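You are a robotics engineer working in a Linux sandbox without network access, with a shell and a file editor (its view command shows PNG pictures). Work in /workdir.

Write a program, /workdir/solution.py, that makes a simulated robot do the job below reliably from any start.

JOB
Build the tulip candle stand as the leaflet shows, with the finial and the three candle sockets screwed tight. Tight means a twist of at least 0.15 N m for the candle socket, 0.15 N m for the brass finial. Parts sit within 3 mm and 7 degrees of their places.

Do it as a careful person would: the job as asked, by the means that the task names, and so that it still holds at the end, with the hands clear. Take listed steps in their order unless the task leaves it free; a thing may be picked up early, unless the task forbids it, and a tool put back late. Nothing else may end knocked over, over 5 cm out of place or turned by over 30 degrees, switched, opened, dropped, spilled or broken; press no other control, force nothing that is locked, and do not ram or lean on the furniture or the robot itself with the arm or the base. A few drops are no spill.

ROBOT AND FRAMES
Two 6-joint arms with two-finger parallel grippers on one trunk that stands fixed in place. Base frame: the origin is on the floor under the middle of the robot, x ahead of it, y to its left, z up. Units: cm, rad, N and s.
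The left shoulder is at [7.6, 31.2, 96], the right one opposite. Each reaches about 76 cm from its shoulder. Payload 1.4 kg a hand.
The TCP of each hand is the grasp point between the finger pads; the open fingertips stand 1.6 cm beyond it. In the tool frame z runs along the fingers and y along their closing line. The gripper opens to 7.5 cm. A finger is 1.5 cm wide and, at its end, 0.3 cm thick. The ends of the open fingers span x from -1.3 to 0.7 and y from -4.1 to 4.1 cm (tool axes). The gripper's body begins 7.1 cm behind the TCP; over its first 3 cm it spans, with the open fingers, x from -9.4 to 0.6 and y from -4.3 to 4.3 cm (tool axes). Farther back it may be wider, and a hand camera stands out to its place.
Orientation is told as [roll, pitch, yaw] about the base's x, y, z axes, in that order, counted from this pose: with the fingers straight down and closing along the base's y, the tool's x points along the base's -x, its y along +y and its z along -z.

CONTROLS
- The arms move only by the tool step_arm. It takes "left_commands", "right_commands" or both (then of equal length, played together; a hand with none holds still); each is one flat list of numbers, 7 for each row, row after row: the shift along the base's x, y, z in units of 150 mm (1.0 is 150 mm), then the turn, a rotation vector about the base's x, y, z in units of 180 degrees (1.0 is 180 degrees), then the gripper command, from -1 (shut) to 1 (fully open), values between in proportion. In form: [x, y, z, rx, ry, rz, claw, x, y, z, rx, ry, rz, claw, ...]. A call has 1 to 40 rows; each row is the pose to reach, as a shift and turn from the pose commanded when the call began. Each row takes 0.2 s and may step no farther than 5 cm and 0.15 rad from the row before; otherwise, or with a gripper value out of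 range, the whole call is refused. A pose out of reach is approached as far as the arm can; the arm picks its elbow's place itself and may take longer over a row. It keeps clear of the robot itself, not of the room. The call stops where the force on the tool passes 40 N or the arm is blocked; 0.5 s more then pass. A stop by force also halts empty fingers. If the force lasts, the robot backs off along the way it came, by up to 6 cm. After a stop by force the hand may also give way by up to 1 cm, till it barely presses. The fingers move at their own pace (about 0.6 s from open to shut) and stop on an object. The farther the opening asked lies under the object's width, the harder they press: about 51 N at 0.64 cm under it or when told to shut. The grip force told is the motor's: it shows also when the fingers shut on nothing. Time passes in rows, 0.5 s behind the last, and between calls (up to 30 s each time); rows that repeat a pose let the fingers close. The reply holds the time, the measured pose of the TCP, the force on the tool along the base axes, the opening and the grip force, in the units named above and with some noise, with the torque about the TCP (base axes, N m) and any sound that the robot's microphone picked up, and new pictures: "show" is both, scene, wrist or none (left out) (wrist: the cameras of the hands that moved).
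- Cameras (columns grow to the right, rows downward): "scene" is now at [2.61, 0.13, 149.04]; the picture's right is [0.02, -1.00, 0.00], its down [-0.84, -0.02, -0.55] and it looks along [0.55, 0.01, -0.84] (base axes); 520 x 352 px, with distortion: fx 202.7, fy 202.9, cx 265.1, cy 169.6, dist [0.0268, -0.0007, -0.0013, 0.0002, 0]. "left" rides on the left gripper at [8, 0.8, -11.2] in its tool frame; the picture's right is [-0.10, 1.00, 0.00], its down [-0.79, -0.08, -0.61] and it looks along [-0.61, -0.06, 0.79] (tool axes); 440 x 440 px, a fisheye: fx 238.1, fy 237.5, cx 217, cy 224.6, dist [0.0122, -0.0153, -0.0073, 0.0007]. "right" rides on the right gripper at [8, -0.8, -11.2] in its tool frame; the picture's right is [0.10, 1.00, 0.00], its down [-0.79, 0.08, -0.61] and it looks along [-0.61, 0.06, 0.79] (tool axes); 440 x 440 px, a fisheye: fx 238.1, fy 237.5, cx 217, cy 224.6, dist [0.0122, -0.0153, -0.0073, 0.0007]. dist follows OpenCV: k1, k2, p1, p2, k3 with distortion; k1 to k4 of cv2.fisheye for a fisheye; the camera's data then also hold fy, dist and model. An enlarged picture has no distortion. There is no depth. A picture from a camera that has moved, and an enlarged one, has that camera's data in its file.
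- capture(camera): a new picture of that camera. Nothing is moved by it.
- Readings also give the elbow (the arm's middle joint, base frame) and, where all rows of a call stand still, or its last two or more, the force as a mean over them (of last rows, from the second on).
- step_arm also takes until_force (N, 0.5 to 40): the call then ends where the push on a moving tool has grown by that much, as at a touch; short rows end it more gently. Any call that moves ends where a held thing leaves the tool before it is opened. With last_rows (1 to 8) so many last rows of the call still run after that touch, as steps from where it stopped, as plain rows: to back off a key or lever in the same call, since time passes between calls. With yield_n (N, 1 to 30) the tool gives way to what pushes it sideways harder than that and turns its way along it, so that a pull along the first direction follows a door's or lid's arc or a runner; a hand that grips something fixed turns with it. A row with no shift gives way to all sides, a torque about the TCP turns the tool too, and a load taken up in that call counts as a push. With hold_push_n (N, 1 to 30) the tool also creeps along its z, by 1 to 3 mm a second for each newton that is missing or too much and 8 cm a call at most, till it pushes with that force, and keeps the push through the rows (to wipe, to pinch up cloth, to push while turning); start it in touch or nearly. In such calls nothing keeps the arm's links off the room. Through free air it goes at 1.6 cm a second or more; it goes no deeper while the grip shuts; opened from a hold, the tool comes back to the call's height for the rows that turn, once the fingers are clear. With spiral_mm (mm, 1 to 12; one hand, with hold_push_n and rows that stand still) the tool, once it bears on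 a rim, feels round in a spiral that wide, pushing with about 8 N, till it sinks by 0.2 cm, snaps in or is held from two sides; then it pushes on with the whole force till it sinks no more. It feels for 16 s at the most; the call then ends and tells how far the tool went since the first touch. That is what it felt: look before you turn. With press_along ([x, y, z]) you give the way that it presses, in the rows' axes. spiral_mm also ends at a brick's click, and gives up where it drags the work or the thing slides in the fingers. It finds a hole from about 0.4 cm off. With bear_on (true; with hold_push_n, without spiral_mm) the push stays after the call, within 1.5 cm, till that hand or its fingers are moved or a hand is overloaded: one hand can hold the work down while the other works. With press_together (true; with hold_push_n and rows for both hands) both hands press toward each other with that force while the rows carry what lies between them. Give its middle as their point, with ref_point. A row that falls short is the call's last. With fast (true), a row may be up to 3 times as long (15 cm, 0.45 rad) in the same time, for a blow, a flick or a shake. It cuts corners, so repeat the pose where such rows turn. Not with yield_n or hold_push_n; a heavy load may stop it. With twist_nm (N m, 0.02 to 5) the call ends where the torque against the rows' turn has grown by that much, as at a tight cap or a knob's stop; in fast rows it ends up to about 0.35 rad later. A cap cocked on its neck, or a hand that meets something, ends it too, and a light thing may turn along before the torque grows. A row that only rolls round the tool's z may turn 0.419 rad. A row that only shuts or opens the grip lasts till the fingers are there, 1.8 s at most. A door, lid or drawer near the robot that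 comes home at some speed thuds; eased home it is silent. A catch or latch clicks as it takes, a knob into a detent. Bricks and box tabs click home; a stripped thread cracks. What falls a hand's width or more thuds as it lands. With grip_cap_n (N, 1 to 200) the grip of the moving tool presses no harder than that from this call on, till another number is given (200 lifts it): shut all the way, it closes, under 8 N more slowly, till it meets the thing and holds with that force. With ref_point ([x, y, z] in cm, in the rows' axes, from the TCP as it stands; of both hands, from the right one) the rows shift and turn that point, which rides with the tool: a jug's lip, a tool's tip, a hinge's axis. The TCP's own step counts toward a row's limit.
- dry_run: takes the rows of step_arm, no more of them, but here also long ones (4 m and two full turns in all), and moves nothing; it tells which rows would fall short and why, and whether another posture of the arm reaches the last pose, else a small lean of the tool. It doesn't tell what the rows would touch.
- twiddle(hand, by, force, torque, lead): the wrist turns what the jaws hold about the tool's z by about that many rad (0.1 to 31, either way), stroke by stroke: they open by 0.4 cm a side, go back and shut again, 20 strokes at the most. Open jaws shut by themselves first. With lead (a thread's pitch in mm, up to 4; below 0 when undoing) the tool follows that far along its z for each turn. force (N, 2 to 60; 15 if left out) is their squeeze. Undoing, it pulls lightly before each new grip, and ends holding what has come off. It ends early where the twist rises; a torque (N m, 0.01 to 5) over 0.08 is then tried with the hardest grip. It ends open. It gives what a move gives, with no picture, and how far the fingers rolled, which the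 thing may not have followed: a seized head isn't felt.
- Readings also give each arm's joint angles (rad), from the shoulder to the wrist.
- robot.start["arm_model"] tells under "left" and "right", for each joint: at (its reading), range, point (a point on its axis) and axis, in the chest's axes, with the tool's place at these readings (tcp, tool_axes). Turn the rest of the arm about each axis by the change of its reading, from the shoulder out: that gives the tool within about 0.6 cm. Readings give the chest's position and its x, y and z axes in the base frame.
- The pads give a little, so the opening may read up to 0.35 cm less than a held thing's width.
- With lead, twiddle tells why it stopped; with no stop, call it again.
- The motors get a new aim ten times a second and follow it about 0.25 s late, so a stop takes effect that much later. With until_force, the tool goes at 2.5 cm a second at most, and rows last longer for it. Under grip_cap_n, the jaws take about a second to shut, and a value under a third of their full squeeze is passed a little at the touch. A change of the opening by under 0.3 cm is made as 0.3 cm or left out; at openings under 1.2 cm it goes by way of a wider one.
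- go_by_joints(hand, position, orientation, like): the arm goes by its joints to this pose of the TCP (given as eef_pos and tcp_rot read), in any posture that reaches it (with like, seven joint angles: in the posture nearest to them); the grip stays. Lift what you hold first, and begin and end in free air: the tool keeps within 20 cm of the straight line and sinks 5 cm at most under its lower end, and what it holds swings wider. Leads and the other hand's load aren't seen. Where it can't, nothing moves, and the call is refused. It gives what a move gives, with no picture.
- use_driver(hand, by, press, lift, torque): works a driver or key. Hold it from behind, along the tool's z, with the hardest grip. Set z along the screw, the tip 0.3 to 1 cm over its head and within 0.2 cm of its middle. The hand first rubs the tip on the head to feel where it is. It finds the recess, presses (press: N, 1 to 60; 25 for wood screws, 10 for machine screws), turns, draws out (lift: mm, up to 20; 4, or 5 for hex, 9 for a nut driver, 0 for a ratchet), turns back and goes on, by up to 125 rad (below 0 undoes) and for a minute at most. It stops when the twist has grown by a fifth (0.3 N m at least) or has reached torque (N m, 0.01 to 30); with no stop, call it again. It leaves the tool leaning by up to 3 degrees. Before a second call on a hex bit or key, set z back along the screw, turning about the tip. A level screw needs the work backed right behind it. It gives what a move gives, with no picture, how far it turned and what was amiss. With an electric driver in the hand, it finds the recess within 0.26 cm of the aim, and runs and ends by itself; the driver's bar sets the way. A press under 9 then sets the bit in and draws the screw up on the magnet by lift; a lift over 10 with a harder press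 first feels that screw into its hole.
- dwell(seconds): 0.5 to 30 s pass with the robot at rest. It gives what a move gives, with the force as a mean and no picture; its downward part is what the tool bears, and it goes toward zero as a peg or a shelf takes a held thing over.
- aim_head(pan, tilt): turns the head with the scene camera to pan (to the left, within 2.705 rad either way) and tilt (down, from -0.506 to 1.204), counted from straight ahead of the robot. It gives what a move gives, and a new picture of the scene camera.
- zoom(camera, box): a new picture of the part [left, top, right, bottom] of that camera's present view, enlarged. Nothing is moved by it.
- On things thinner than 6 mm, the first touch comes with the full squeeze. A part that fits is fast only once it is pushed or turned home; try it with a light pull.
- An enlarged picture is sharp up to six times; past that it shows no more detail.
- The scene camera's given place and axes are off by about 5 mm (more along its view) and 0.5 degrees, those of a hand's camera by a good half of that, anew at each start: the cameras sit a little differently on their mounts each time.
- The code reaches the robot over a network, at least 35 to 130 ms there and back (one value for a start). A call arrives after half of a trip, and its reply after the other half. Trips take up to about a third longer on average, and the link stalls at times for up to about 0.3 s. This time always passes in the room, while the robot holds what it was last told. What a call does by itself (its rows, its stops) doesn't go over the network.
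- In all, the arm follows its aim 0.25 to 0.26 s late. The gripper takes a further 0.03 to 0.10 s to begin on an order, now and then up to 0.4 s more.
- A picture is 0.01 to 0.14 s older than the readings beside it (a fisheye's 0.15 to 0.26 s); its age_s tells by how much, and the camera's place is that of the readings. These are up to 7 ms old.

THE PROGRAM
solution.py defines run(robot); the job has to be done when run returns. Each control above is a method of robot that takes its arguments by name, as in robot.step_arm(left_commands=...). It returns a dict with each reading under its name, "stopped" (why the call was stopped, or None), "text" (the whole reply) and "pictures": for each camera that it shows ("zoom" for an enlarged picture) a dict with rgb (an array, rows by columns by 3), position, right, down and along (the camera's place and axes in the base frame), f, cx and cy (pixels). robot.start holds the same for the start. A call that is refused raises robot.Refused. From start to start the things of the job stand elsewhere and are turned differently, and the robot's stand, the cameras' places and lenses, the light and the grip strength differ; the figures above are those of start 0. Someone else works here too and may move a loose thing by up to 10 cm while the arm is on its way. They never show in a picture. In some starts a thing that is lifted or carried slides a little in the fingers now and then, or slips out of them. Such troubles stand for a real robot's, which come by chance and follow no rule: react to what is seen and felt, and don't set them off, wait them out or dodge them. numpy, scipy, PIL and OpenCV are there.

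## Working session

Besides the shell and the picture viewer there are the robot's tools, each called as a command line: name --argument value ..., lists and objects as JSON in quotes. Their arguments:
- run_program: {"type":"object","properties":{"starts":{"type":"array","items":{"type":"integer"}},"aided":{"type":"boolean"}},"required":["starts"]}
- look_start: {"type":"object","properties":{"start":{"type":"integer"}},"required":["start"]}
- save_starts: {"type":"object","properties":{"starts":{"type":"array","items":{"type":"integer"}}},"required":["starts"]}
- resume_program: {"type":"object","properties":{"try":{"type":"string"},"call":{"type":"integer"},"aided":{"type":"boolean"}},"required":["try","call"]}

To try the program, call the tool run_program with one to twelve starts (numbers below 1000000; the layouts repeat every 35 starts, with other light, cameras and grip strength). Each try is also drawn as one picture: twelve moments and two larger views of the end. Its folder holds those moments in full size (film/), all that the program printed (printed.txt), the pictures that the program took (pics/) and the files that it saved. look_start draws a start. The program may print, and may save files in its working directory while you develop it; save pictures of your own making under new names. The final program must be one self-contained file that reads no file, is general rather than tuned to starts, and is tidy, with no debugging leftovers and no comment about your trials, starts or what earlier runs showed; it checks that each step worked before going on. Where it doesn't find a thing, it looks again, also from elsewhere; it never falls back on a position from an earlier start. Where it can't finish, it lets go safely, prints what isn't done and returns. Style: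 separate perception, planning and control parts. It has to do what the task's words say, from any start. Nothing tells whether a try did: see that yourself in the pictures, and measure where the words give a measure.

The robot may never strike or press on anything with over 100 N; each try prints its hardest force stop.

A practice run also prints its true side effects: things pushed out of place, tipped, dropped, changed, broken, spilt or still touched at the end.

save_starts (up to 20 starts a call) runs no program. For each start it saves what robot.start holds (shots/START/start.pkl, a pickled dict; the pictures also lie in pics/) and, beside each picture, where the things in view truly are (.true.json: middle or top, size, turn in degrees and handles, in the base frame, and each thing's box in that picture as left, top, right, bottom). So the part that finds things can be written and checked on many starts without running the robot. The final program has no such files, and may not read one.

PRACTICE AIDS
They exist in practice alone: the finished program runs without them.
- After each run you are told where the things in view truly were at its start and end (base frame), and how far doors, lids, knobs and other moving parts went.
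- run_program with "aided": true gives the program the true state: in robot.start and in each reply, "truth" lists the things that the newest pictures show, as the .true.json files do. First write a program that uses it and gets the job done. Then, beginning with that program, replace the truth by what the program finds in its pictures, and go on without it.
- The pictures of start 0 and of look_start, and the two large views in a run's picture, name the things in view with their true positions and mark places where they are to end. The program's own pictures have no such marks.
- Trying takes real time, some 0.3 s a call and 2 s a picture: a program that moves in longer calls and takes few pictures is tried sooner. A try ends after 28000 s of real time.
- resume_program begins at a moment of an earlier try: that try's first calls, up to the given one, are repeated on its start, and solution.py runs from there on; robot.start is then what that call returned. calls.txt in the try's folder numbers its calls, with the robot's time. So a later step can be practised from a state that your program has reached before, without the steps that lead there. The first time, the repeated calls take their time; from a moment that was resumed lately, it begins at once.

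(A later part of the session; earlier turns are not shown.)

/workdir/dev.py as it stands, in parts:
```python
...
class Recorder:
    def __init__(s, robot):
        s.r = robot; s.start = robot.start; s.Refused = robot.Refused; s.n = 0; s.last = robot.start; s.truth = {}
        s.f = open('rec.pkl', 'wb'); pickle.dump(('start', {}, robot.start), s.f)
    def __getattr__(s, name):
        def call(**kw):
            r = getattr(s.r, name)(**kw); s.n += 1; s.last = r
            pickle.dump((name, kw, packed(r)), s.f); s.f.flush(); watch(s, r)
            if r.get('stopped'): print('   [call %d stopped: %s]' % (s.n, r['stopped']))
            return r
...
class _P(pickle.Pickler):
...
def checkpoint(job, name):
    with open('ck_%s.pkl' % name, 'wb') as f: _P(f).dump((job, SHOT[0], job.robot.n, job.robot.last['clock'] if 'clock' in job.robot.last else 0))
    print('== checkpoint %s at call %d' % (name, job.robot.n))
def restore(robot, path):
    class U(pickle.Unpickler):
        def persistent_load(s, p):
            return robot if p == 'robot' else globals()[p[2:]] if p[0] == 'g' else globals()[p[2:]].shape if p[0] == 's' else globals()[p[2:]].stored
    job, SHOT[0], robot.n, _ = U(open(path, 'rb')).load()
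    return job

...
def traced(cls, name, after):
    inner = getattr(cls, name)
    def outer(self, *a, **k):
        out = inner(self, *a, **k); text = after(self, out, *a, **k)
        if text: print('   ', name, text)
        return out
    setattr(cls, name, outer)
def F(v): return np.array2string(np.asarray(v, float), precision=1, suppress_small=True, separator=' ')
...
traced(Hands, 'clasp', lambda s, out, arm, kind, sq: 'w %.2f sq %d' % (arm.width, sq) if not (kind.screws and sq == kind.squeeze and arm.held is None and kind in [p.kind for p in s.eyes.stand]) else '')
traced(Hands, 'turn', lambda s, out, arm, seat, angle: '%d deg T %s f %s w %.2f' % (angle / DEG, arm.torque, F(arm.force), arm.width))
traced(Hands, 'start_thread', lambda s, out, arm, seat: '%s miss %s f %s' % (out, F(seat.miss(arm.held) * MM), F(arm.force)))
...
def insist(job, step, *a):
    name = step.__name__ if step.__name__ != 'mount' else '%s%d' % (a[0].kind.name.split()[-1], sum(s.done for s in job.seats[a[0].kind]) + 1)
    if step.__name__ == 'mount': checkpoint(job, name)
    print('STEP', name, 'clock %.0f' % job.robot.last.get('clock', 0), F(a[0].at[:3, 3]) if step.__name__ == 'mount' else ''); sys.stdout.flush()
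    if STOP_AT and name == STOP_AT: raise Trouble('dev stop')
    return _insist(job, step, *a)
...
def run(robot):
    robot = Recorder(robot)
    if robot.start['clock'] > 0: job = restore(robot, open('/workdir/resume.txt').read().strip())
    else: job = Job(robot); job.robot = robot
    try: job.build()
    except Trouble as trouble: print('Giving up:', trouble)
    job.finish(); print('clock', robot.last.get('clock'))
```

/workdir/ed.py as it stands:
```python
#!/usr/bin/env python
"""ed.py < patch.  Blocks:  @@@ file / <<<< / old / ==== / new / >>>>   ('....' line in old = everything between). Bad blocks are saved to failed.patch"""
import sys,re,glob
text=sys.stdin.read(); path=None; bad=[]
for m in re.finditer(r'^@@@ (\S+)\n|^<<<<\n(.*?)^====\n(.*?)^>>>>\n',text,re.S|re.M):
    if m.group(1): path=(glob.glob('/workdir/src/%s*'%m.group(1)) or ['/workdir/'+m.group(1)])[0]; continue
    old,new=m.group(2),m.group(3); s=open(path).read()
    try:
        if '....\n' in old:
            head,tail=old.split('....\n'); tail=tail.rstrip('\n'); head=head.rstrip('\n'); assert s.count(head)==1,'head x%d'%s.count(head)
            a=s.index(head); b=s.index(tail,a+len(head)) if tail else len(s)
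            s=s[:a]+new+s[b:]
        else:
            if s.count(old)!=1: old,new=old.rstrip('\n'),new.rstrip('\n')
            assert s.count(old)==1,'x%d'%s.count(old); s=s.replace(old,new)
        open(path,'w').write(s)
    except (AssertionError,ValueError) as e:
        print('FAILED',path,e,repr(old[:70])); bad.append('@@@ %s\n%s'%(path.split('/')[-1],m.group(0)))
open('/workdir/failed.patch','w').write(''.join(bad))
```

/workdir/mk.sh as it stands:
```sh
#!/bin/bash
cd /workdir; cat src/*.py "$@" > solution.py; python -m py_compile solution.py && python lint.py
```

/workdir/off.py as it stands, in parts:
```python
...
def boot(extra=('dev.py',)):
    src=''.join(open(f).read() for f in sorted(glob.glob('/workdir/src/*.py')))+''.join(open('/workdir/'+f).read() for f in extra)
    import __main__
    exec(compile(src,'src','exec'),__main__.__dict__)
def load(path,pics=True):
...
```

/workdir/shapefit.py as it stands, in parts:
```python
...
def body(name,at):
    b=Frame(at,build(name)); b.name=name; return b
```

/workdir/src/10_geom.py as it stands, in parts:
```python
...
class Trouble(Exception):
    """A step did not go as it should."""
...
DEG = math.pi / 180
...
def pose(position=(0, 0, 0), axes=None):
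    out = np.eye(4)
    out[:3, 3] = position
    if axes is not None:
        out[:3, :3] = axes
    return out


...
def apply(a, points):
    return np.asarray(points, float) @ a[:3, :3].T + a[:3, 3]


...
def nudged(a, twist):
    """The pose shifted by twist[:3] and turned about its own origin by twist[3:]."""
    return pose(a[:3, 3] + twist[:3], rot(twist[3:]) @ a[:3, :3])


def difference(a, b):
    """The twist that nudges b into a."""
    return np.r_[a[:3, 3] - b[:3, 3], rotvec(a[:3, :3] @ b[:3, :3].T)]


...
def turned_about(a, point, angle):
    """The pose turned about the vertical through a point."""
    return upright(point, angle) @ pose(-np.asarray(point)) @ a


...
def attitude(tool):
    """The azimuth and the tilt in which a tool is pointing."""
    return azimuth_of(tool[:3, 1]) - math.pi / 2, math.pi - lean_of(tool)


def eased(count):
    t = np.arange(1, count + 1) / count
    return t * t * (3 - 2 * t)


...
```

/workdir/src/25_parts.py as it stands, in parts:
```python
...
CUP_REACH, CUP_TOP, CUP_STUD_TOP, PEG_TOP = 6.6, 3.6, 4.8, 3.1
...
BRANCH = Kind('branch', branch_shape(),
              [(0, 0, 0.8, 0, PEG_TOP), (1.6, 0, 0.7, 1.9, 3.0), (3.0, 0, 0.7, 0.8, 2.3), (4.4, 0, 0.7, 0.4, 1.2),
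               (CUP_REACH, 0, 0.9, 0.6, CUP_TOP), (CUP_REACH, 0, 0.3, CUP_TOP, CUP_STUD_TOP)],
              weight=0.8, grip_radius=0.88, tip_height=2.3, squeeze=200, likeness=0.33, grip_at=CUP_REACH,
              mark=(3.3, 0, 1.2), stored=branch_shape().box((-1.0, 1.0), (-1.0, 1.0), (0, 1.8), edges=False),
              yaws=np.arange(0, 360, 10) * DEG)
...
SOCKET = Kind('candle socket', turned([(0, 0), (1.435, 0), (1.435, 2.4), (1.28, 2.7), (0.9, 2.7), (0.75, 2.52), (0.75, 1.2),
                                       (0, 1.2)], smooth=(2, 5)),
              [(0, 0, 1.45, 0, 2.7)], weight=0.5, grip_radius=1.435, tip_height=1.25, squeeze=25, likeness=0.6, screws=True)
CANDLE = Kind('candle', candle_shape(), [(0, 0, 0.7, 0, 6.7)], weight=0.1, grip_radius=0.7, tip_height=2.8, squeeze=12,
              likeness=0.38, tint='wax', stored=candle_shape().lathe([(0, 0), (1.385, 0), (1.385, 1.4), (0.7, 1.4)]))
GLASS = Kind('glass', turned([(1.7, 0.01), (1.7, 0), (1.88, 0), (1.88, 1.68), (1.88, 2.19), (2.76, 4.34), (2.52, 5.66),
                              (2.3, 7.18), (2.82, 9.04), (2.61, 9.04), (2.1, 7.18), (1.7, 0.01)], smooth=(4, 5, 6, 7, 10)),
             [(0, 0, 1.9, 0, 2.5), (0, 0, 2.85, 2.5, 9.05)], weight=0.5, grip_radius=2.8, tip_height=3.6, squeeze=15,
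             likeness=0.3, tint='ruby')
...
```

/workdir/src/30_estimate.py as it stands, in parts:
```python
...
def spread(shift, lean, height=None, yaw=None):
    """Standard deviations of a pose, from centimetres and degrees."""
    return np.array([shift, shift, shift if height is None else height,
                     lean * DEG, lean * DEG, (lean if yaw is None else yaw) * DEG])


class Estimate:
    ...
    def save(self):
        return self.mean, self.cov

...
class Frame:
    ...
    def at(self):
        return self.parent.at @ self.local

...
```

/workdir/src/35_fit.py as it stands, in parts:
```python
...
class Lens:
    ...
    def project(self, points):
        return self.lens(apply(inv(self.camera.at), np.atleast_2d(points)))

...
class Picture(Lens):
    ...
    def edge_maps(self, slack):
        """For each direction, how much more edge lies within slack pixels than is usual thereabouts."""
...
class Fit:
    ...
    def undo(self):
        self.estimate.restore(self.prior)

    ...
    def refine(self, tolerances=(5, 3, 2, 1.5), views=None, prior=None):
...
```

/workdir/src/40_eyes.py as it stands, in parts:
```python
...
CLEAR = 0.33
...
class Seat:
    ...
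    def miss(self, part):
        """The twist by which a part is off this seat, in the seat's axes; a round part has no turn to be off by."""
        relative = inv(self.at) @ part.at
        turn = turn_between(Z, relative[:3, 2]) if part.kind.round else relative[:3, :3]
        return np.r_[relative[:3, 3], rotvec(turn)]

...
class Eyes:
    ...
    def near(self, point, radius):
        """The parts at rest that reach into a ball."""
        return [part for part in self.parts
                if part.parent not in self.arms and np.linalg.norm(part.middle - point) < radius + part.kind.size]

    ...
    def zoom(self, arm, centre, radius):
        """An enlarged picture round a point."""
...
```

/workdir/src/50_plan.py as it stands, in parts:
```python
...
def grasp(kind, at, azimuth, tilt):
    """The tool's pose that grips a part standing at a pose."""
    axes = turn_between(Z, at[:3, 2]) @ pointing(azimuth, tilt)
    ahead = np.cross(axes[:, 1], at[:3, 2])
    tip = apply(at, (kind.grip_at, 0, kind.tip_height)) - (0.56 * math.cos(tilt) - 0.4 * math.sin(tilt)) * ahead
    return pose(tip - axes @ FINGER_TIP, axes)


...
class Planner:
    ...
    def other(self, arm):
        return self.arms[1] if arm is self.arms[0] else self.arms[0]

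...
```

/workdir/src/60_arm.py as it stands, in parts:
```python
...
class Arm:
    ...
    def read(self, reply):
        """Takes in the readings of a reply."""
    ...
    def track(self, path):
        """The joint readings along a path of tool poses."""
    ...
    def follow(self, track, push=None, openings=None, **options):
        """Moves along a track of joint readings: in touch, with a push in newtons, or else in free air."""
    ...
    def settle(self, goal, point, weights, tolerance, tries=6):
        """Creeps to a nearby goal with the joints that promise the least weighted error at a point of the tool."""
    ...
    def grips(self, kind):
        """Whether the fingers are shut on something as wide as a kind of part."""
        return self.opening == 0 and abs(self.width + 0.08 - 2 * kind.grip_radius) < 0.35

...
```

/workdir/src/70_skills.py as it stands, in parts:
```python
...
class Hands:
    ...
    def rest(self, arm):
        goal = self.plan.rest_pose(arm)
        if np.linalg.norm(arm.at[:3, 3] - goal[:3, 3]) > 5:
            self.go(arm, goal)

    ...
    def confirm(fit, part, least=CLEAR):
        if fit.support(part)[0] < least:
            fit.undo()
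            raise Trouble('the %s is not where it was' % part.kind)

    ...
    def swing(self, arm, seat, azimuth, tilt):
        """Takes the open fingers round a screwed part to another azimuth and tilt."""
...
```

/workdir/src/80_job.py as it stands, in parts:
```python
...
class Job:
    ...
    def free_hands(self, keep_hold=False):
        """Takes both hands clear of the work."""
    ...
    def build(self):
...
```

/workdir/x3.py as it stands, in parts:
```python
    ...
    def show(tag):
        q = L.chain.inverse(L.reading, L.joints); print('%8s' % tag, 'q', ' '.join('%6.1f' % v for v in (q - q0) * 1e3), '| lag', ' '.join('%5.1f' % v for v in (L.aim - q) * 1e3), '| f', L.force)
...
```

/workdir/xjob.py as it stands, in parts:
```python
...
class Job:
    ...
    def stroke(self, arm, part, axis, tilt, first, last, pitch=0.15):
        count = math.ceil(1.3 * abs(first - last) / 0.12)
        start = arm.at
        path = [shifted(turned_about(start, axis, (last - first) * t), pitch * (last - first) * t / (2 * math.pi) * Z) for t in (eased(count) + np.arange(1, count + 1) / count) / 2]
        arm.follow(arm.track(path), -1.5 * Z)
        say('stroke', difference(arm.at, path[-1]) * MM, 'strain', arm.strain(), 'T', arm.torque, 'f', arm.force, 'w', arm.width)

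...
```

```bash
cd /workdir; ./ed.py <<'EOF'
@@@ 10
<<<<
    """A step did not go as it should."""
====
    """A step did not go as it should."""


class Stop(Trouble):
    """The robot ended a move early, for the reason given."""
>>>>
@@@ 25
<<<<
(2.66, 0.15), (0.36, 0.15),
====
(2.66, 0.2), (0.36, 0.2),
>>>>
<<<<
    (SOCKET, BRANCH, [pose((CUP_REACH, 0, CUP_TOP + 0.15))], 1.05),
    (CANDLE, BRANCH, [pose((CUP_REACH, 0, CUP_TOP + 1.35))], 1.5),
    (GLASS, BRANCH, [pose((CUP_REACH, 0, CUP_TOP + 0.15))], 7.9)]
====
    (SOCKET, BRANCH, [pose((CUP_REACH, 0, CUP_TOP + 0.22))], 0.98),
    (CANDLE, BRANCH, [pose((CUP_REACH, 0, CUP_TOP + 1.48))], 1.45),
    (GLASS, BRANCH, [pose((CUP_REACH, 0, CUP_TOP + 0.22))], 7.9)]
>>>>
<<<<
(-10.1, -7.1), edges=False)
====
(-10.1, -6.2), edges=False)
>>>>
<<<<
tip_height=0.35, squeeze=25,
====
tip_height=0.35, squeeze=32,
>>>>
<<<<
tip_height=1.25, squeeze=25,
====
tip_height=1.25, squeeze=32,
>>>>
@@@ 35
<<<<
    def retry(self, body, twists):
....
====
    def promising(self, body, twists, count=5):
        """Those few of many twists of a body, from where it was expected, that put its edges nearest to edges in the pictures."""
        local = nudged(body.nominal, self.prior[0][body.block])
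        scores, places = np.zeros(len(twists)), []
        for picture in self.pictures:
            sighting = self.sighting(picture, body, 60)
            turned = np.einsum('nij,mj->nmi', Rotation.from_rotvec(twists[:, 3:]).as_matrix(), sighting.points @ local[:3, :3].T)
            points = apply(body.parent.at, turned + (local[:3, 3] + twists[:, :3])[:, None])
            if len(sighting):
                pixels = picture.project(points.reshape(-1, 3)).reshape(len(twists), -1, 2)
                scores += sighting.edge_scores(pixels, 3) * sighting.weights.sum()
                places.append(points)
        chosen = []
        while places and len(chosen) < count and np.isfinite(scores).any():
            chosen.append(np.argmax(scores))
            scores[np.linalg.norm(places[0] - places[0][chosen[-1]], axis=2).max(axis=1) < 0.35] = -np.inf
        return twists[chosen]

    def retry(self, body, twists):
        """Fits again from other starting poses of a body, and keeps what the pictures bear out best."""
        best = self.support([body]) + 0.03, self.estimate.save()
        views = [(picture, body) for picture in self.pictures]
        mean, cov = self.estimate.save()
        for twist in twists:
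            start, wide, prior = mean.copy(), cov.copy(), self.prior[1].copy()
            start[body.block] = self.prior[0][body.block] + twist
            prior[body.block, body.block] += np.outer(twist, twist)
            wide[body.block, body.block] += prior[body.block, body.block]
            self.estimate.restore((start, wide))
            self.refine((8, 5, 3), views, (start, wide))
            if self.support([body]) > best[0] - 0.05:
                self.refine((3, 2, 1.5), prior=(self.prior[0], prior))
                best = max(best, (self.support([body]), self.estimate.save()), key=lambda option: option[0])
        self.estimate.restore(best[1])
        return self

    def support(self, bodies, pictures=None):
        """The share of some bodies' expected edges that the pictures show."""
        sightings = [self.sighting(picture, body) for picture in pictures or self.pictures for body in bodies]
        return sum(s.support() * len(s) for s in sightings) / max(sum(len(s) for s in sightings), 1)
>>>>
<<<<
    def contrast(self, tint, shifts):
====
    def edge_scores(self, pixels, slack):
        """For each of some sets of pixels that the points might take, how much edge of the right direction lies there."""
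        picture = self.picture
        x, y = np.moveaxis(np.clip(np.round(pixels), 0, picture.size - 1).astype(int), 2, 0)
        bins = np.round(np.arctan2(*self.normals.T[::-1]) / math.pi * picture.BINS).astype(int) % picture.BINS
        return picture.edge_maps(slack)[bins, y, x] @ self.weights / self.weights.sum()

    def contrast(self, tint, shifts):
>>>>
@@@ 37
<<<<
    seeds, edges, eye = 2.0 * np.c_[columns, rows], picture.edge_maps(2), picture.camera.at[:3, 3]
====
    seeds, eye = 2.0 * np.c_[columns, rows], picture.camera.at[:3, 3]
>>>>
<<<<
            x, y = np.moveaxis(
....
            found += 
====
            scores = sighting.edge_scores(sighting.pixels + shifts[:, None], 2) + 0.5 * sighting.contrast(kind.tint, shifts)
>>>>
@@@ 40
<<<<
    def pivots(self, angles):
....
    def centre_in_hand(self):
====
    def slips(self, amounts):
        """Twists of the held part, from rows of how far it slides along the pads, swings between them and spins."""
        axes = self.local[:3, :3]
        grip = axes @ self.kind.grip_point
        turns = np.outer(amounts[:, 2], Y) + np.outer(amounts[:, 3] * (not self.kind.round), axes[:, 2])
        return np.c_[amounts[:, :2] @ (X, Z) + grip - Rotation.from_rotvec(turns).apply(grip), turns]

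    def big_slips(self, count=4000):
        """Many twists by which the held part may have slipped, from small to large."""
        random = np.random.default_rng(0)
        return self.slips(random.laplace(size=(count, 4)) * (0.25, 0.25, 5 * DEG, 6 * DEG))

    def allow_slip(self, shift, angle):
        """Lets the held part have slipped a little."""
        twists = self.slips(np.diag([shift, shift, angle, angle]))
        self.loosen(np.r_[0, 0.01, 0, np.array([0.3, 0.1, 0.3]) * DEG])
        self.estimate.cov[self.block, self.block] += twists.T @ twists

>>>>
<<<<
        """Fits bodies to pictures: first the hands and their loads, then what is at rest, as a whole and one by one."""
====
        """Fits bodies to pictures: first all that is at rest as a whole, then the hands, their loads and the rest one by one."""
>>>>
<<<<
        groups = [[body] for body in riding] + [resting] * (len(resting) > 1) + [[body] for body in resting]
====
        groups = [resting] + [[body] for body in riding + resting * (len(resting) > 1)]
>>>>
<<<<
        """Takes a picture round a point with each of some arms, and fits what is there; the first arm is the one at work."""
....
    def map_table(
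====
        """Takes a picture round a point with the arm at work, and one with an arm that watches, and fits what is there.

        Where the watcher's picture does not fit, its pose is sought more widely; if that fails too it is left out.
        """
        bodies = [arms[0], *filter(None, [arms[0].held]), *self.near(centre, radius)]
        pictures = [self.zoom(arm, centre, radius) for arm in arms]
        for doubt in (0, 0.5) * (len(arms) - 1):
            arms[1].loosen(doubt)
            fit = self.fit(pictures, bodies)
            if fit.support(bodies[1:], pictures[1:]) > CLEAR:
                return fit
            fit.undo()
        return self.fit(pictures[:1], bodies)

>>>>
<<<<
            if fit.support(part)[0] < CLEAR:
====
            if fit.support([part]) < CLEAR:
>>>>
<<<<
            if fit.support(self.foot)[0] < CLEAR:
====
            if fit.support([self.foot]) < CLEAR:
>>>>
@@@ 60
<<<<
    @property
    def offsets(self):
====
    def loosen(self, share):
        """Gives up a share of what was learnt about the offsets."""
        self.estimate.loosen(self.block, share * self.OFFSETS)

    @property
    def offsets(self):
>>>>
<<<<
            raise Trouble('the %s arm stopped: %s' % (self.side, stopped))
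====
            raise Stop(stopped)
>>>>
@@@ 70
<<<<
TIGHT = 0.3
====
TIGHT = 0.22
>>>>
<<<<
        if fit.support(part)[0] < least:
====
        if fit.support([part]) < least:
>>>>
<<<<
        if fit.support(part)[0] < 0.4:
....
    def inspect(
====
        if fit.support([part]) < 0.5 or not part.kind.round:
            fit.retry(part, fit.promising(part, part.big_slips()))
            self.confirm(fit, part, 0.25)

>>>>
<<<<
        azimuth -= yaw()
====
        azimuth -= yaw()
        self.rest(self.plan.other(arm))
>>>>
<<<<
            if seat.miss(part)[2] < end + (0.2 if part.kind.screws else 0.3) and np.hypot(*seat.miss(part)[:2]) < 0.35:
====
            if seat.miss(part)[2] < end + (0.2 if part.kind.screws else 0.3) and np.hypot(*seat.miss(part)[:2]) < 0.3:
>>>>
<<<<
        if fit.support(part)[0] < 0.45:
            fit.retry(part, [difference(last, home)])
        if fit.support(part)[0] < 0.25:
====
        if fit.support([part]) < 0.45:
            fit.retry(part, [difference(last, home)])
        if fit.support([part]) < 0.25:
>>>>
<<<<
    def turn(self, arm, seat, angle):
....
    def start_thread(
====
    def turn(self, arm, seat, angle):
        """Turns the gripped part clockwise by an angle; tells whether it stayed free, became tight or slid in the grip."""
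        axis, start, parts = seat.at[:3, 3], arm.at, math.ceil(angle / (95 * DEG))
        for index in range(parts):
            shares = (index + eased(math.ceil(angle / parts / 0.1) + 1)) / parts
            try:
                arm.follow(arm.track([turned_about(start, axis, -share * angle) for share in shares]), -1.5 * Z, twist_nm=TIGHT)
            except Stop as stop:
                if arm.grips(seat.kind) and 'force' in str(stop):
                    raise
                return 'tight' if arm.grips(seat.kind) else 'slid'
            if arm.torque[2] > 0.8 * TIGHT:
                return 'slid'
        return 'free'

>>>>
<<<<
        """Screws a part in, stroke by stroke. The squeeze limits the twist, and is raised until the part is tight."""
====
        """Screws a part in, stroke by stroke, until two strokes running end on a twist. The squeeze limits that twist."""
>>>>
<<<<
        squeeze, twist, heights = kind.squeeze, 0.0, []
....
            arm.settle(grasp(kind, pose((*seat.at[:2, 3], part.at[2, 3])), first
====
        squeeze, ends = kind.squeeze, ['free']
        for count in range(round(24 * math.pi / angle)):
            if ends[-2:] == ['tight', 'tight']:
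                return self.swing(arm, seat, first - angle / 2, max(tilt, 20 * DEG))
            self.swing(arm, seat, first, tilt)
            if count % 3 == 0 or ends[-1] != 'free':
                part.loosen(spread(0.02, 0.3, 0.15, 0))
                self.eyes.foot.loosen(spread(0.08, 0, 0, 0.7))
                self.confirm(self.inspect(part, seat, 5), part, 0.25)
            if ends[-1] == 'slid' or ends[-1] == 'free' and seat.miss(part)[2] < 0.05:
                squeeze += 5
>>>>
<<<<
            twist = self.turn(arm, seat, angle)
====
            ends.append(self.turn(arm, seat, angle))
>>>>
@@@ 40
<<<<
miss[2] < rise + 0.22 and
====
miss[2] < rise + 0.28 and
>>>>
@@@ 80
<<<<
        for arm in sorted(self.arms, key=lambda arm: arm.held is not None):
====
        for arm in sorted(self.arms, key=lambda arm: (bool(arm.held), -np.linalg.norm((arm.at - self.eyes.foot.at)[:2, 3]))):
>>>>
<<<<
            self.free_hands(keep_hold)
====
            self.free_hands(keep_hold)
            for arm in self.arms:
                arm.loosen(0.3)
>>>>
EOF
python - <<'EOF'
s=open('/workdir/dev.py').read()
s=s.replace("""traced(Hands, 'turn', lambda s, out, arm, seat, angle: '%d deg T %s f %s w %.2f' % (angle / DEG, arm.torque, F(arm.force), arm.width))""",
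"""traced(Hands, 'turn', lambda s, out, arm, seat, angle: '%s %d deg T %s f %s w %.2f az %d' % (out, angle / DEG, arm.torque, F(arm.force), arm.width, attitude(arm.at)[0] / DEG))""")
s=s.replace("job.robot.last.get('clock', 0), F","job.robot.clock, F").replace("s.n = 0; s.last","s.n = 0; s.clock = robot.start['clock']; s.last").replace("s.n += 1; s.last = r","s.n += 1; s.last = r; s.clock = r.get('clock', s.clock)")
s=s.replace("job.robot.last['clock'] if 'clock' in job.robot.last else 0","job.robot.clock").replace("robot.last.get('clock'))","robot.clock)")
open('/workdir/dev.py','w').write(s)
EOF
cat > replay.py <<'EOF'
"replay.py run checkpoint [pictures]: runs the present code from a checkpoint against recorded replies (perception test)"
import sys,os,off,time
run,ck=sys.argv[1:3]; most=int(sys.argv[3]) if len(sys.argv)>3 else 8
off.boot(tuple(['dev.py']+sys.argv[4:]))
R=off.load('/workdir/runs/%s/rec.pkl'%run,False)
first=int(open('/workdir/runs/%s/printed.txt'%run).readline().split()[-1]) if R[0][2]['clock']>0 else 0
os.makedirs('/workdir/v/rp',exist_ok=True); os.chdir('/workdir/v/rp'); os.system('rm -f f*.jpg')
class Done(BaseException): pass
class Tape:
    Refused=type('Refused',(Exception,),{})
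    def __init__(s): s.start=R[0][2]; s.pics=0
    def __getattr__(s,name):
        def call(**kw):
            k=s.i+1
            if name=='step_arm' and R[k][0]!='step_arm': return dict(s.lastmove,stopped=None)
            while R[k][0]!=name or R[k][1].get('camera')!=kw.get('camera'):
                for a in job.arms: a.read(R[k][2])
                k+=1
            s.i=k; r=R[k][2]
            if name=='step_arm': s.lastmove=r
            if r.get('pictures'):
                s.pics+=1
                if s.pics>most: raise Done()
                r=dict(r,pictures={c:dict(p,rgb=cv2.imdecode(np.frombuffer(p['rgb'],np.uint8),1)) for c,p in r['pictures'].items()})
            return r
        return call
tape=Tape(); robot=Recorder(tape); job=restore(robot,'/workdir/runs/%s/ck_%s.pkl'%(run,ck)); tape.i=robot.n-first
t0=time.time()
try: job.build()
except Done: print('done',time.time()-t0)
EOF
./mk.sh dev.py; python replay.py 015_start8 branch3 11 | cut -c1-200;  python replay.py 016_start0 glass1 7 | cut -c1-200
```

```text
unused globals ['COUNT', 'JOB', 'REC', 'os', 'things', 'time']
unused members ['colour', 'last', 'np', 'persistent_id', 'truth']
unknown attrs ['apply', 'as_euler', 'as_matrix', 'as_rotvec', 'default_rng', 'equations', 'from_euler', 'from_matrix', 'from_rotvec', 'fromarray', 'laplace']
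long lines 16Traceback (most recent call last):
  File "/workdir/replay.py", line 5, in <module>
    R=off.load('/workdir/runs/%s/rec.pkl'%run,False)
  File "/workdir/off.py", line 8, in load
    f=open(path,'rb'); R=[]
FileNotFoundError: [Errno 2] No such file or directory: '/workdir/runs/<function run at 0x7fc668304860>/rec.pkl'
Traceback (most recent call last):
  File "/workdir/replay.py", line 5, in <module>
    R=off.load('/workdir/runs/%s/rec.pkl'%run,False)
  File "/workdir/off.py", line 8, in load
    f=open(path,'rb'); R=[]
FileNotFoundError: [Errno 2] No such file or directory: '/workdir/runs/<function run at 0x7fa56c304860>/rec.pkl'
```

```bash
cd /workdir; sed -i 's/^run,ck=/RUN,ck=/; s/%run,False/%RUN,False/; s/%run).readline/%RUN).readline/; s/%(run,ck)/%(RUN,ck)/' replay.py; python replay.py 015_start8 branch3 11 2>&1 | cut -c1-200;  python replay.py 016_start0 glass1 7 2>&1 | cut -c1-200
```

```text
== checkpoint branch3 at call 113
STEP branch3 clock 0 [44.3 -1.3 84.4]
    choose_fetch left at [62.6 36.6 74.5] tilt 35 az 59
  #27 pick>approach: left 0.72/136 d0.0; branch 0.61/243 d5.4; candle 0.62/127 d6.5
  #28 pick>approach: left 0.66/166 d0.0; branch 0.64/180 d0.9; candle 0.74/78 d0.9
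    clasp w 1.71 sq 200
  #29 pick: left 0.56/149 d0.0; branch 0.55/236 d2.7; candle 0.91/27 d2.5
  #30 pick retry: left 0.56/149 d0.0; branch 0.55/236 d2.7; candle 0.91/27 d2.5
  #31 line_up: left 0.54/114,0.66/44 d0.0; branch 0.46/238,0.61/246 d3.4; foot 0.58/466,0.66/421 d4.4; branch 0.39/52,0.61/91 d3.5; branch 0.57/217,0.54/129 d3.2
    inspect miss [ 4.5 -1.2 52.7 -2.  -4.4 -0.4] sd [0.2 0.2 0.2]
  #32 line_up retry: left 0.54/114,0.65/43 d0.0; branch 0.54/246,0.60/249 d4.7; foot 0.59/459,0.65/423 d4.3; branch 0.51/46,0.62/91 d3.5; branch 0.57/216,0.54/128 d3.3
  #33 line_up>poise: left 0.45/76,0.00/0 d0.1; branch 0.43/245,0.60/182 d0.8; foot 0.60/306,0.63/386 d1.3; branch 0.63/74,0.62/59 d1.2; branch 0.61/90,0.58/125 d1.2
    inspect miss [-1.9 -4.4 21.1  0.2  0.   2.7] sd [0.1 0.1 0.1]
  #34 line_up>poise retry: left 0.45/76,0.00/0 d0.1; branch 0.43/245,0.60/182 d0.8; foot 0.60/306,0.63/386 d1.3; branch 0.63/74,0.62/59 d1.2; branch 0.61/90,0.58/125 d1.2
    align [-0.3 -2.3 23.5  0.  -0.1  2.9]
    align [-2.4 -3.7 12.1 -0.4  0.4  3. ]
    align [-2.4 -3.7 12.1 -0.4  0.4  3. ]
  #35 lower: left 0.45/82,0.00/0 d0.0; branch 0.27/217,0.22/149 d2.0; foot 0.60/324,0.65/375 d0.8; branch 0.61/123,0.60/59 d0.7; branch 0.61/87,0.57/121 d0.8
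    inspect miss [-3.5 -2.9 11.1 -0.7  0.6  1.8] sd [0.2 0.2 0.2]
  #36 lower retry: left 0.45/81,0.00/0 d0.0; branch 0.47/223,0.62/173 d9.4; foot 0.63/309,0.65/383 d0.7; branch 0.66/113,0.60/59 d0.7; branch 0.61/87,0.58/121 d0.7
  #37 lower>poise: left 0.49/83,0.00/2 d0.0; branch 0.48/227,0.58/166 d0.5; foot 0.64/288,0.63/375 d1.7; branch 0.58/146,0.60/59 d1.5; branch 0.60/89,0.56/119 d1.5
    inspect miss [-1.1 -7.1 25.1  0.1  1.   5. ] sd [0.1 0.1 0.1]
  #38 lower>poise retry: left 0.49/83,0.00/2 d0.0; branch 0.48/227,0.58/166 d0.5; foot 0.64/288,0.63/375 d1.7; branch 0.58/146,0.60/59 d1.5; branch 0.60/89,0.56/119 d1.5
    align [-1.3 -5.9 22.6 -0.6 -0.5  5.4]
    align [-2.5 -7.2 19.2 -0.9 -0.2  5.5]
done 18.142974138259888
== checkpoint glass1 at call 841
STEP glass1 clock 1456 [39.4  5.  88.1]
    choose_fetch right at [ 37.7 -33.   74.3] tilt 30 az -10
  #150 pick>approach: right 0.76/99 d0.0; glass 0.69/441 d3.8; glass 0.73/221 d5.2
  #151 pick>approach: right 0.77/162 d0.0; glass 0.67/440 d1.7; glass 0.60/238 d2.3
    clasp w 5.53 sq 15
  #152 pick: right 0.71/119 d0.0; glass 0.71/434 d1.1
  #153 line_up: right 0.52/46,0.00/0 d0.0; glass 0.78/152,0.61/222 d0.5; foot 0.74/153,0.61/113 d7.1; branch 0.64/62,0.26/14 d5.9; finial 0.67/121,0.69/166 d5.6
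    inspect miss [-0.2  6.1 97.1  0.7  1.4  0. ] sd [0.3 0.3 0.2]
  #154 line_up>poise: right 0.50/44,0.00/0 d0.0; glass 0.74/154,0.59/225 d0.1; foot 0.77/59,0.57/297 d0.6; branch 0.64/61,0.40/102 d0.6; pan 0.63/301,0.55/269 d0.7
    inspect miss [-1.2 -0.7 82.6 -0.7 -0.2  0. ] sd [0.2 0.3 0.1]
    align [ 0.9 -2.  33.2 -0.5 -0.9  0. ]
    align [ 0.9 -2.  33.2 -0.5 -0.9  0. ]
done 7.724502086639404
```

```bash
cd /workdir; python replay.py 015_start8 branch3 9 > /dev/null 2>&1; python - <<'EOF'
from PIL import Image
import numpy as np
a=[np.array(Image.open('/workdir/v/rp/f%03d.jpg'%n)) for n in (30,32,34,36)]
top=np.hstack([a[0],a[1][:,:440],a[1][:,440:]]); 
bot=np.hstack([a[2],a[3][:,:440]])
Image.fromarray(np.vstack([top,bot])).save('/workdir/v/a.jpg',quality=90)
EOF
```

```text
(no output)
```

View /workdir/v/a.jpg

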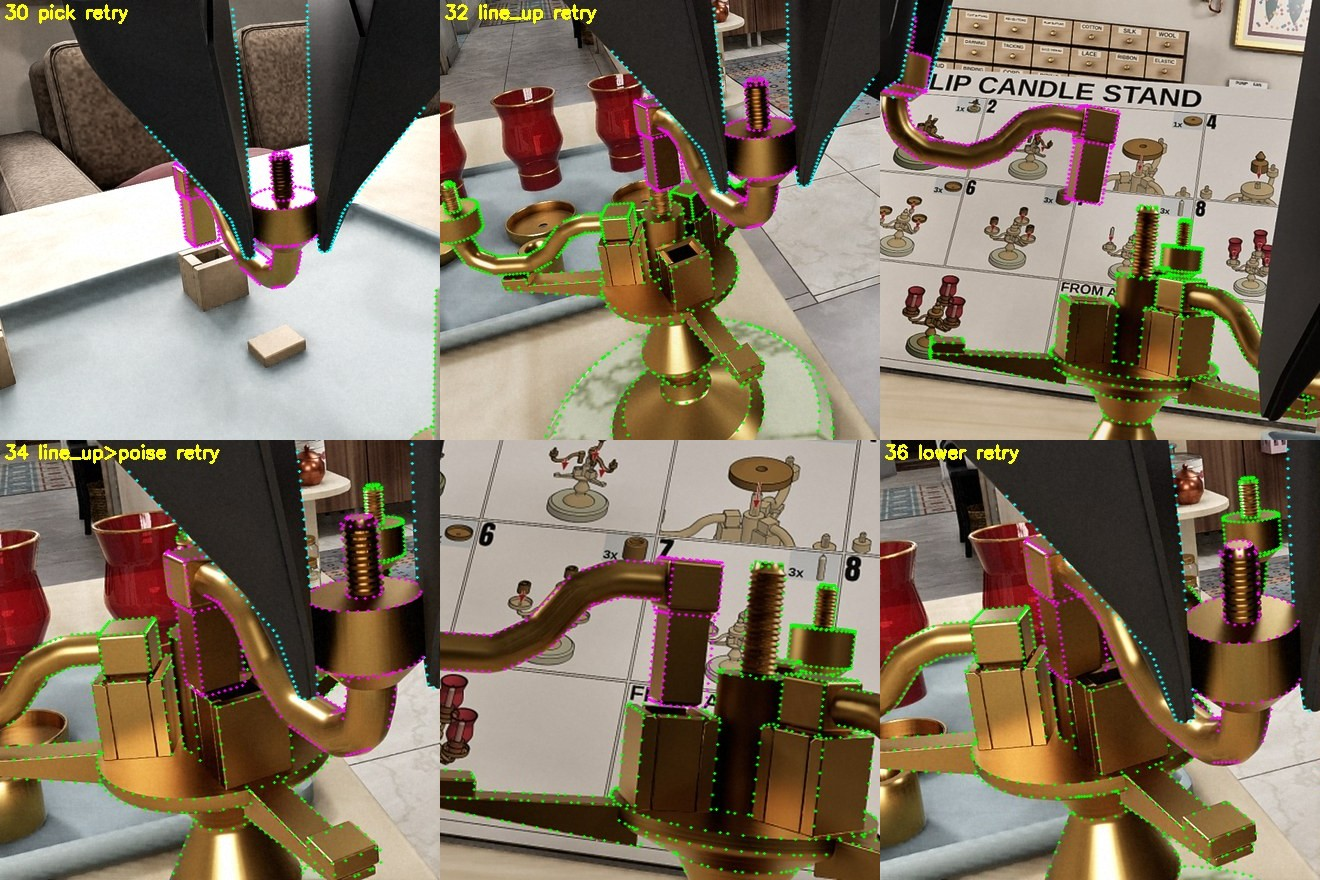

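```bash
cd /workdir; ls -l --time-style=full-iso runs/016_start0/{ck_socket3.pkl,ck_candle1.pkl,ck_glass3.pkl,printed.txt,film.png} runs/015_start0/{f001.jpg,ck_disc1.pkl,ck_socket3.pkl,film.png} runs/015_start8/f001.jpg runs/015_start2/f001.jpg runs/015_start7/f001.jpg | awk '{print $6,$7,$9}'; du -sh runs/016_start0; ./mk.sh dev.py >/dev/null; rm -f resume.txt
```

```text
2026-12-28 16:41:07.138066932 runs/015_start0/ck_disc1.pkl
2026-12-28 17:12:11.393983210 runs/015_start0/ck_socket3.pkl
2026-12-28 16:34:58.822083473 runs/015_start0/f001.jpg
1970-01-01 00:00:00.000000000 runs/015_start0/film.png
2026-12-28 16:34:57.214083545 runs/015_start2/f001.jpg
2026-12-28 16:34:57.063427229 runs/015_start7/f001.jpg
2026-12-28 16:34:58.202594653 runs/015_start8/f001.jpg
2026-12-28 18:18:35.061804308 runs/016_start0/ck_candle1.pkl
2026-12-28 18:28:16.161778212 runs/016_start0/ck_glass3.pkl
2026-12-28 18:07:10.641835045 runs/016_start0/ck_socket3.pkl
1970-01-01 00:00:00.000000000 runs/016_start0/film.png
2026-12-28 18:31:10.549770380 runs/016_start0/printed.txt
93M	runs/016_start0
```

run_program --starts '[1,3,4,5,6,9,10,11,12,13,14,15]' --aided true

```text
start 1: the program ran to its end; ended at 659 s after 337 calls; force stops 0; side effects: none; picture: runs/017_start1/film.png
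truly, at the start (base frame, cm): candle stand foot middle [46.0, -9.5, 81.9], turned -77.0 degrees; wax pan middle [30.8, -36.4, 75.1], turned -90.0 degrees; short candle middle [31.0, 20.0, 77.7], turned -90.0 degrees; red tulip glass middle [30.8, -45.7, 79.1], turned -90.0 degrees; brass branch middle [48.2, 29.1, 77.0], turned -90.0 degrees; brass branch middle [39.6, 29.0, 77.0], turned -90.0 degrees; wax pan middle [39.4, -36.4, 75.1], turned -90.0 degrees; short candle middle [39.6, 20.0, 77.7], turned -90.0 degrees; red tulip glass middle [48.0, -45.7, 79.1], turned -90.0 degrees; red tulip glass middle [39.4, -45.7, 79.1], turned -90.0 degrees; wax pan middle [48.0, -36.4, 75.1], turned -90.0 degrees; short candle middle [48.2, 20.0, 77.7], turned -90.0 degrees; brass branch middle [31.0, 29.0, 77.0], turned -90.0 degrees; locking disc middle [42.6, 13.5, 75.1], turned -90.0 degrees; candle socket middle [30.8, -28.7, 75.9], turned -90.0 degrees; candle socket middle [39.4, -28.7, 75.9], turned -90.0 degrees
truly, at the end (base frame, cm): candle stand foot middle [31.8, -4.7, 81.9], turned -82.0 degrees; wax pan middle [30.8, -36.4, 75.1], turned -90.0 degrees; short candle middle [31.0, 20.0, 77.7], turned -90.0 degrees; red tulip glass middle [30.8, -45.7, 79.1], turned -90.0 degrees; brass branch middle [28.5, -0.5, 86.9], turned 128.0 degrees; brass branch middle [36.9, -4.0, 86.9], turned 8.0 degrees; wax pan middle [39.4, -36.4, 75.1], turned -90.0 degrees; short candle middle [39.6, 20.0, 77.7], turned -90.0 degrees; red tulip glass middle [48.0, -45.7, 79.1], turned -90.0 degrees; red tulip glass middle [39.4, -45.7, 79.1], turned -90.0 degrees; wax pan middle [48.0, -36.4, 75.1], turned -90.0 degrees; short candle middle [48.2, 20.0, 77.7], turned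 -90.0 degrees; brass branch middle [29.8, -9.6, 86.9], turned -112.0 degrees; locking disc middle [42.6, 13.5, 75.1], turned -90.0 degrees; candle socket middle [30.8, -28.7, 75.9], turned -90.0 degrees; candle socket middle [39.4, -28.7, 75.9], turned -90.0 degrees
need: pan 0.71/373 d5.5; disc 0.65/190 d5.5
    choose_fetch right at [ 30.9 -36.7  74.5] tilt 30 az 0
  #82 pick>approach: right 0.72/132 d0.0; glass 0.68/107 d3.8; socket 0.72/131 d3.3; pan 0.64/364 d4.0; disc 0.33/185 d4.4
Trouble: the fingers met something on their way to the locking disc
  #83 survey: foot 0.58/482 d0.3; branch 0.59/241 d0.3; branch 0.67/241 d0.3; branch 0.61/248 d0.3
  #84 survey: glass 0.00/0,0.00/0,0.74/448 d0.8; glass 0.00/0,0.00/0,0.74/449 d2.0; glass 0.00/0,0.00/0,0.74/448 d1.5; pan 0.73/228,0.00/0,0.73/372 d1.9; pan 0.51/373,0.52/373,0.00/0 d2.9
    survey lost [wax pan, locking disc] foot [31.8 -4.6 73.9]
  #85 need: pan 0.71/373 d5.8; disc 0.61/190 d4.7
    choose_fetch right at [ 31.1 -36.6  74.5] tilt 30 az -20
  #86 pick>approach: right 0.74/145 d0.0; glass 0.87/89 d2.2; socket 0.77/85 d1.9; pan 0.64/324 d2.9; disc 0.41/184 d4.9
  #87 pick>approach: right 0.75/143 d0.0; glass 0.89/88 d0.4; socket 0.78/101 d0.4; pan 0.64/324 d0.4; disc 0.41/184 d0.5
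Trouble: the fingers met something on their way to the locking disc
  #88 survey: foot 0.59/483 d0.2; branch 0.59/241 d0.2; branch 0.67/241 d0.2; branch 0.61/247 d0.2
  #89 survey: glass 0.00/0,0.00/0,0.74/444 d1.4; glass 0.00/0,0.00/0,0.74/449 d1.9; glass 0.00/0,0.00/0,0.74/448 d1.4; pan 0.72/228,0.00/0,0.73/372 d2.0; pan 0.53/372,0.56/372,0.00/0 d3.1
    survey lost [wax pan, locking disc] foot [31.8 -4.7 73.9]
  #90 need: pan 0.70/372 d4.9; disc 0.65/189 d4.9
    choose_fetch right at [ 31.3 -36.6  74.5] tilt 30 az -10
  #91 pick>approach: right 0.77/141 d0.0; glass 0.77/101 d3.0; socket 0.77/94 d3.1; pan 0.61/363 d3.6; disc 0.40/185 d3.0
Trouble: the fingers met something on their way to the locking disc
  #92 survey: foot 0.58/483 d0.1; branch 0.59/241 d0.1; branch 0.67/241 d0.1; branch 0.61/247 d0.1
  #93 survey: glass 0.00/0,0.00/0,0.74/448 d0.5; glass 0.00/0,0.00/0,0.75/449 d1.2; glass 0.00/0,0.00/0,0.74/448 d0.3; pan 0.74/228,0.00/0,0.73/372 d1.5; pan 0.54/372,0.57/372,0.00/0 d2.2
    survey lost [wax pan, locking disc] foot [31.8 -4.7 73.9]
  #94 need: pan 0.68/374 d6.0; disc 0.65/190 d5.7
    choose_fetch right at [ 31.4 -36.5  74.5] tilt 30 az -10
  #95 pick>approach: right 0.78/143 d0.0; glass 0.78/100 d4.0; socket 0.77/93 d3.7; pan 0.59/363 d4.6; disc 0.39/185 d3.7
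Trouble: the fingers met something on their way to the locking disc
Giving up: no attempt worked
Not done: 1 x locking disc, 1 x finial, 3 x wax pan, 3 x candle socket, 3 x candle, 3 x glass
clock 659.4

start 3: the program ran to its end; ended at 2135 s after 940 calls; force stops 0; side effects: none; picture: runs/017_start3/film.png
truly, at the start (base frame, cm): candle stand foot middle [51.6, 6.4, 81.9], turned -104.0 degrees; wax pan middle [38.1, -22.5, 75.1], turned -91.0 degrees; short candle middle [37.8, 30.1, 77.7], turned -86.0 degrees; red tulip glass middle [38.0, -31.8, 79.1], turned -91.0 degrees; brass branch middle [54.4, 40.2, 77.0], turned -86.0 degrees; brass branch middle [45.8, 39.7, 77.0], turned -86.0 degrees; wax pan middle [46.7, -22.6, 75.1], turned -91.0 degrees; short candle middle [46.4, 30.6, 77.7], turned -86.0 degrees; red tulip glass middle [55.2, -32.0, 79.1], turned -91.0 degrees; red tulip glass middle [46.6, -31.9, 79.1], turned -91.0 degrees; wax pan middle [55.3, -22.7, 75.1], turned -91.0 degrees; short candle middle [54.9, 31.2, 77.7], turned -86.0 degrees; brass branch middle [37.2, 39.1, 77.0], turned -86.0 degrees; locking disc middle [49.8, 24.4, 75.1], turned -86.0 degrees; candle socket middle [38.2, -14.8, 75.9], turned -91.0 degrees; candle socket middle [46.8, -14.9, 75.9], turned -91.0 degrees
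truly, at the end (base frame, cm): candle stand foot middle [39.8, -2.6, 81.9], turned -111.0 degrees; wax pan middle [47.5, -5.7, 88.6], turned -79.0 degrees; short candle middle [47.5, -5.7, 92.7], turned -126.0 degrees; red tulip glass middle [47.5, -5.7, 92.8], turned -61.0 degrees; brass branch middle [39.1, 2.7, 86.9], turned 97.0 degrees; brass branch middle [35.7, -5.9, 86.9], turned -140.0 degrees; wax pan middle [38.7, 5.7, 88.6], turned -52.0 degrees; short candle middle [33.3, -7.8, 92.7], turned -134.0 degrees; red tulip glass middle [33.4, -7.8, 92.8], turned -51.0 degrees; red tulip glass middle [38.7, 5.9, 92.8], turned -40.0 degrees; wax pan middle [33.3, -7.9, 88.6], turned -63.0 degrees; short candle middle [38.7, 5.7, 92.9], turned -113.0 degrees; brass branch middle [44.6, -4.5, 86.9], turned -23.0 degrees; locking disc middle [39.8, -2.5, 88.1], turned -170.0 degrees; candle socket middle [47.5, -5.7, 89.7], turned -77.0 degrees; candle socket middle [38.7, 5.8, 89.9], turned 15.0 degrees
5.1 -0.3 -0.3  0. ]
  #182 lower: right 0.54/74,0.31/36 d0.0; glass 0.68/174,0.65/157 d0.1; foot 0.78/14,0.60/185 d0.4; branch 0.69/41,0.44/66 d0.4; pan 0.54/271,0.48/268 d0.5
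    inspect miss [ 0.4 -1.4 34.7 -0.1 -0.1  0. ] sd [0.1 0.2 0.1]
    align [-0.6  0.7 34.3  0.1 -0.2  0. ]
    align [-0.5  0.  22.9 -0.1 -0.3  0. ]
  #183 lower: right 0.49/75,0.40/51 d0.0; glass 0.64/144,0.61/123 d0.6; foot 0.00/0,0.51/215 d1.1; branch 0.85/27,0.44/92 d1.0; pan 0.58/250,0.46/243 d0.9
    inspect miss [ 1.2 -1.1 -0.7  0.6  0.4  0. ] sd [0.2 0.1 0.1]
  #184 check_seated: right 0.72/40,0.76/19 d0.0; foot 0.74/196,0.56/391 d1.8; branch 0.72/64,0.50/101 d1.7; disc 0.80/70,0.60/97 d1.7; finial 0.65/131,0.60/155 d1.8
    inspect miss [ 0.9 -1.4 -0.6 -0.6  0.7  0. ] sd [0.2 0.2 0.1]
== checkpoint glass3 at call 897
STEP glass3 clock 2031 [34.  -6.6 88.4]
    choose_fetch right at [ 56.8 -30.   74.7] tilt 30 az 0
  #185 pick>approach: right 0.77/88 d0.0; glass 0.70/443 d9.2
  #186 pick>approach: right 0.78/96 d0.0; glass 0.72/446 d0.3
  #187 pick>approach: right 0.83/164 d0.0; glass 0.64/442 d0.6
    clasp w 5.57 sq 15
  #188 pick: right 0.75/133 d0.0; glass 0.70/439 d0.3
  #189 line_up: right 0.56/51,0.00/0 d0.0; glass 0.69/152,0.64/235 d0.6; foot 0.62/304,0.00/0 d2.6; finial 0.42/16,0.67/57 d2.4; pan 0.66/303,0.52/232 d2.3
    inspect miss [ 1.6 -2.  96.3 -0.2 -0.3  0. ] sd [0.2 0.3 0.2]
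  #190 line_up>poise: right 0.57/49,0.18/12 d0.0; glass 0.71/151,0.72/254 d0.1; foot 0.62/295,0.00/0 d0.8; pan 0.62/301,0.52/225 d0.6; socket 0.64/135,0.52/109 d0.6
    inspect miss [ 0.2  0.9 84.9  0.3 -0.1  0. ] sd [0.2 0.3 0.1]
    align [-0.4  1.  82.2 -0.1 -0.4  0. ]
    align [ 0.4 -0.2 63.5 -0.5 -0.1  0. ]
  #191 lower: right 0.55/87,0.39/41 d0.0; glass 0.68/173,0.59/158 d0.1; foot 0.63/220,0.00/0 d1.2; branch 0.00/0,0.65/55 d1.0; pan 0.51/259,0.42/270 d0.9
    inspect miss [ 1.9  0.  31.1 -0.6 -0.3  0. ] sd [0.1 0.2 0.1]
    align [ 0.   0.6 30.1 -0.4 -0.1  0. ]
    align [ 0.1  0.4 19.5 -0.5 -0.1  0. ]
  #192 lower: right 0.48/79,0.48/51 d0.0; glass 0.60/144,0.65/127 d0.2; foot 0.59/169,0.00/0 d1.1; branch 0.00/0,0.62/74 d0.9; pan 0.57/248,0.40/246 d0.7
    inspect miss [-0.4  0.8 -0.2 -0.4  0.1  0. ] sd [0.1 0.1 0.1]
  #193 check_seated: right 0.58/27,0.34/8 d0.0; foot 0.60/212,0.70/255 d0.5; branch 0.00/0,0.62/129 d0.5; disc 0.00/0,0.60/74 d0.5; finial 0.00/0,0.67/61 d0.5
    inspect miss [-0.5  0.3 -0.6 -0.3  0.2  0. ] sd [0.2 0.2 0.1]
The candle stand is built.
clock 2134.5

start 4: the program ran to its end; ended at 2091 s after 890 calls; force stops 0; side effects: none; picture: runs/017_start4/film.png
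truly, at the start (base frame, cm): candle stand foot middle [53.3, 2.0, 81.9], turned -114.0 degrees; wax pan middle [36.4, -25.2, 75.1], turned -93.0 degrees; short candle middle [37.1, 31.3, 77.7], turned -90.0 degrees; red tulip glass middle [36.0, -34.4, 79.1], turned -93.0 degrees; brass branch middle [54.4, 40.3, 77.0], turned -90.0 degrees; brass branch middle [45.8, 40.3, 77.0], turned -90.0 degrees; wax pan middle [45.0, -25.6, 75.1], turned -93.0 degrees; short candle middle [45.7, 31.3, 77.7], turned -90.0 degrees; red tulip glass middle [53.2, -35.3, 79.1], turned -93.0 degrees; red tulip glass middle [44.6, -34.9, 79.1], turned -93.0 degrees; wax pan middle [53.6, -26.0, 75.1], turned -93.0 degrees; short candle middle [54.3, 31.2, 77.7], turned -90.0 degrees; brass branch middle [37.2, 40.4, 77.0], turned -90.0 degrees; locking disc middle [48.7, 24.7, 75.1], turned -90.0 degrees; candle socket middle [36.8, -17.5, 75.9], turned -93.0 degrees; candle socket middle [45.4, -17.9, 75.9], turned -93.0 degrees
truly, at the end (base frame, cm): candle stand foot middle [39.9, -3.5, 81.9], turned -115.0 degrees; wax pan middle [39.4, 5.0, 88.6], turned -41.0 degrees; short candle middle [47.4, -7.0, 92.7], turned -131.0 degrees; red tulip glass middle [39.5, 4.8, 92.8], turned -42.0 degrees; brass branch middle [39.5, 1.7, 86.9], turned 91.0 degrees; brass branch middle [35.4, -6.3, 86.9], turned -148.0 degrees; wax pan middle [47.4, -7.1, 88.6], turned -59.0 degrees; short candle middle [32.7, -7.9, 92.7], turned -150.0 degrees; red tulip glass middle [32.8, -7.9, 92.8], turned -40.0 degrees; red tulip glass middle [47.5, -6.9, 92.8], turned -53.0 degrees; wax pan middle [32.7, -7.9, 88.6], turned -56.0 degrees; short candle middle [39.5, 4.9, 92.7], turned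 -135.0 degrees; brass branch middle [44.5, -5.7, 86.9], turned -25.0 degrees; locking disc middle [39.8, -3.5, 88.1], turned 171.0 degrees; candle socket middle [39.5, 4.9, 89.6], turned -40.0 degrees; candle socket middle [47.4, -7.0, 89.6], turned -53.0 degrees
.2]
    align [-0.2 -0.9 83.2  0.   0.1  0. ]
    align [ 0.9  1.3 64.3  0.6 -0.4  0. ]
  #159 lower: right 0.54/73,0.45/58 d0.0; glass 0.70/173,0.68/158 d0.0; foot 0.75/66,0.00/0 d0.7; branch 0.71/73,0.00/0 d0.7; pan 0.60/264,0.56/248 d0.7
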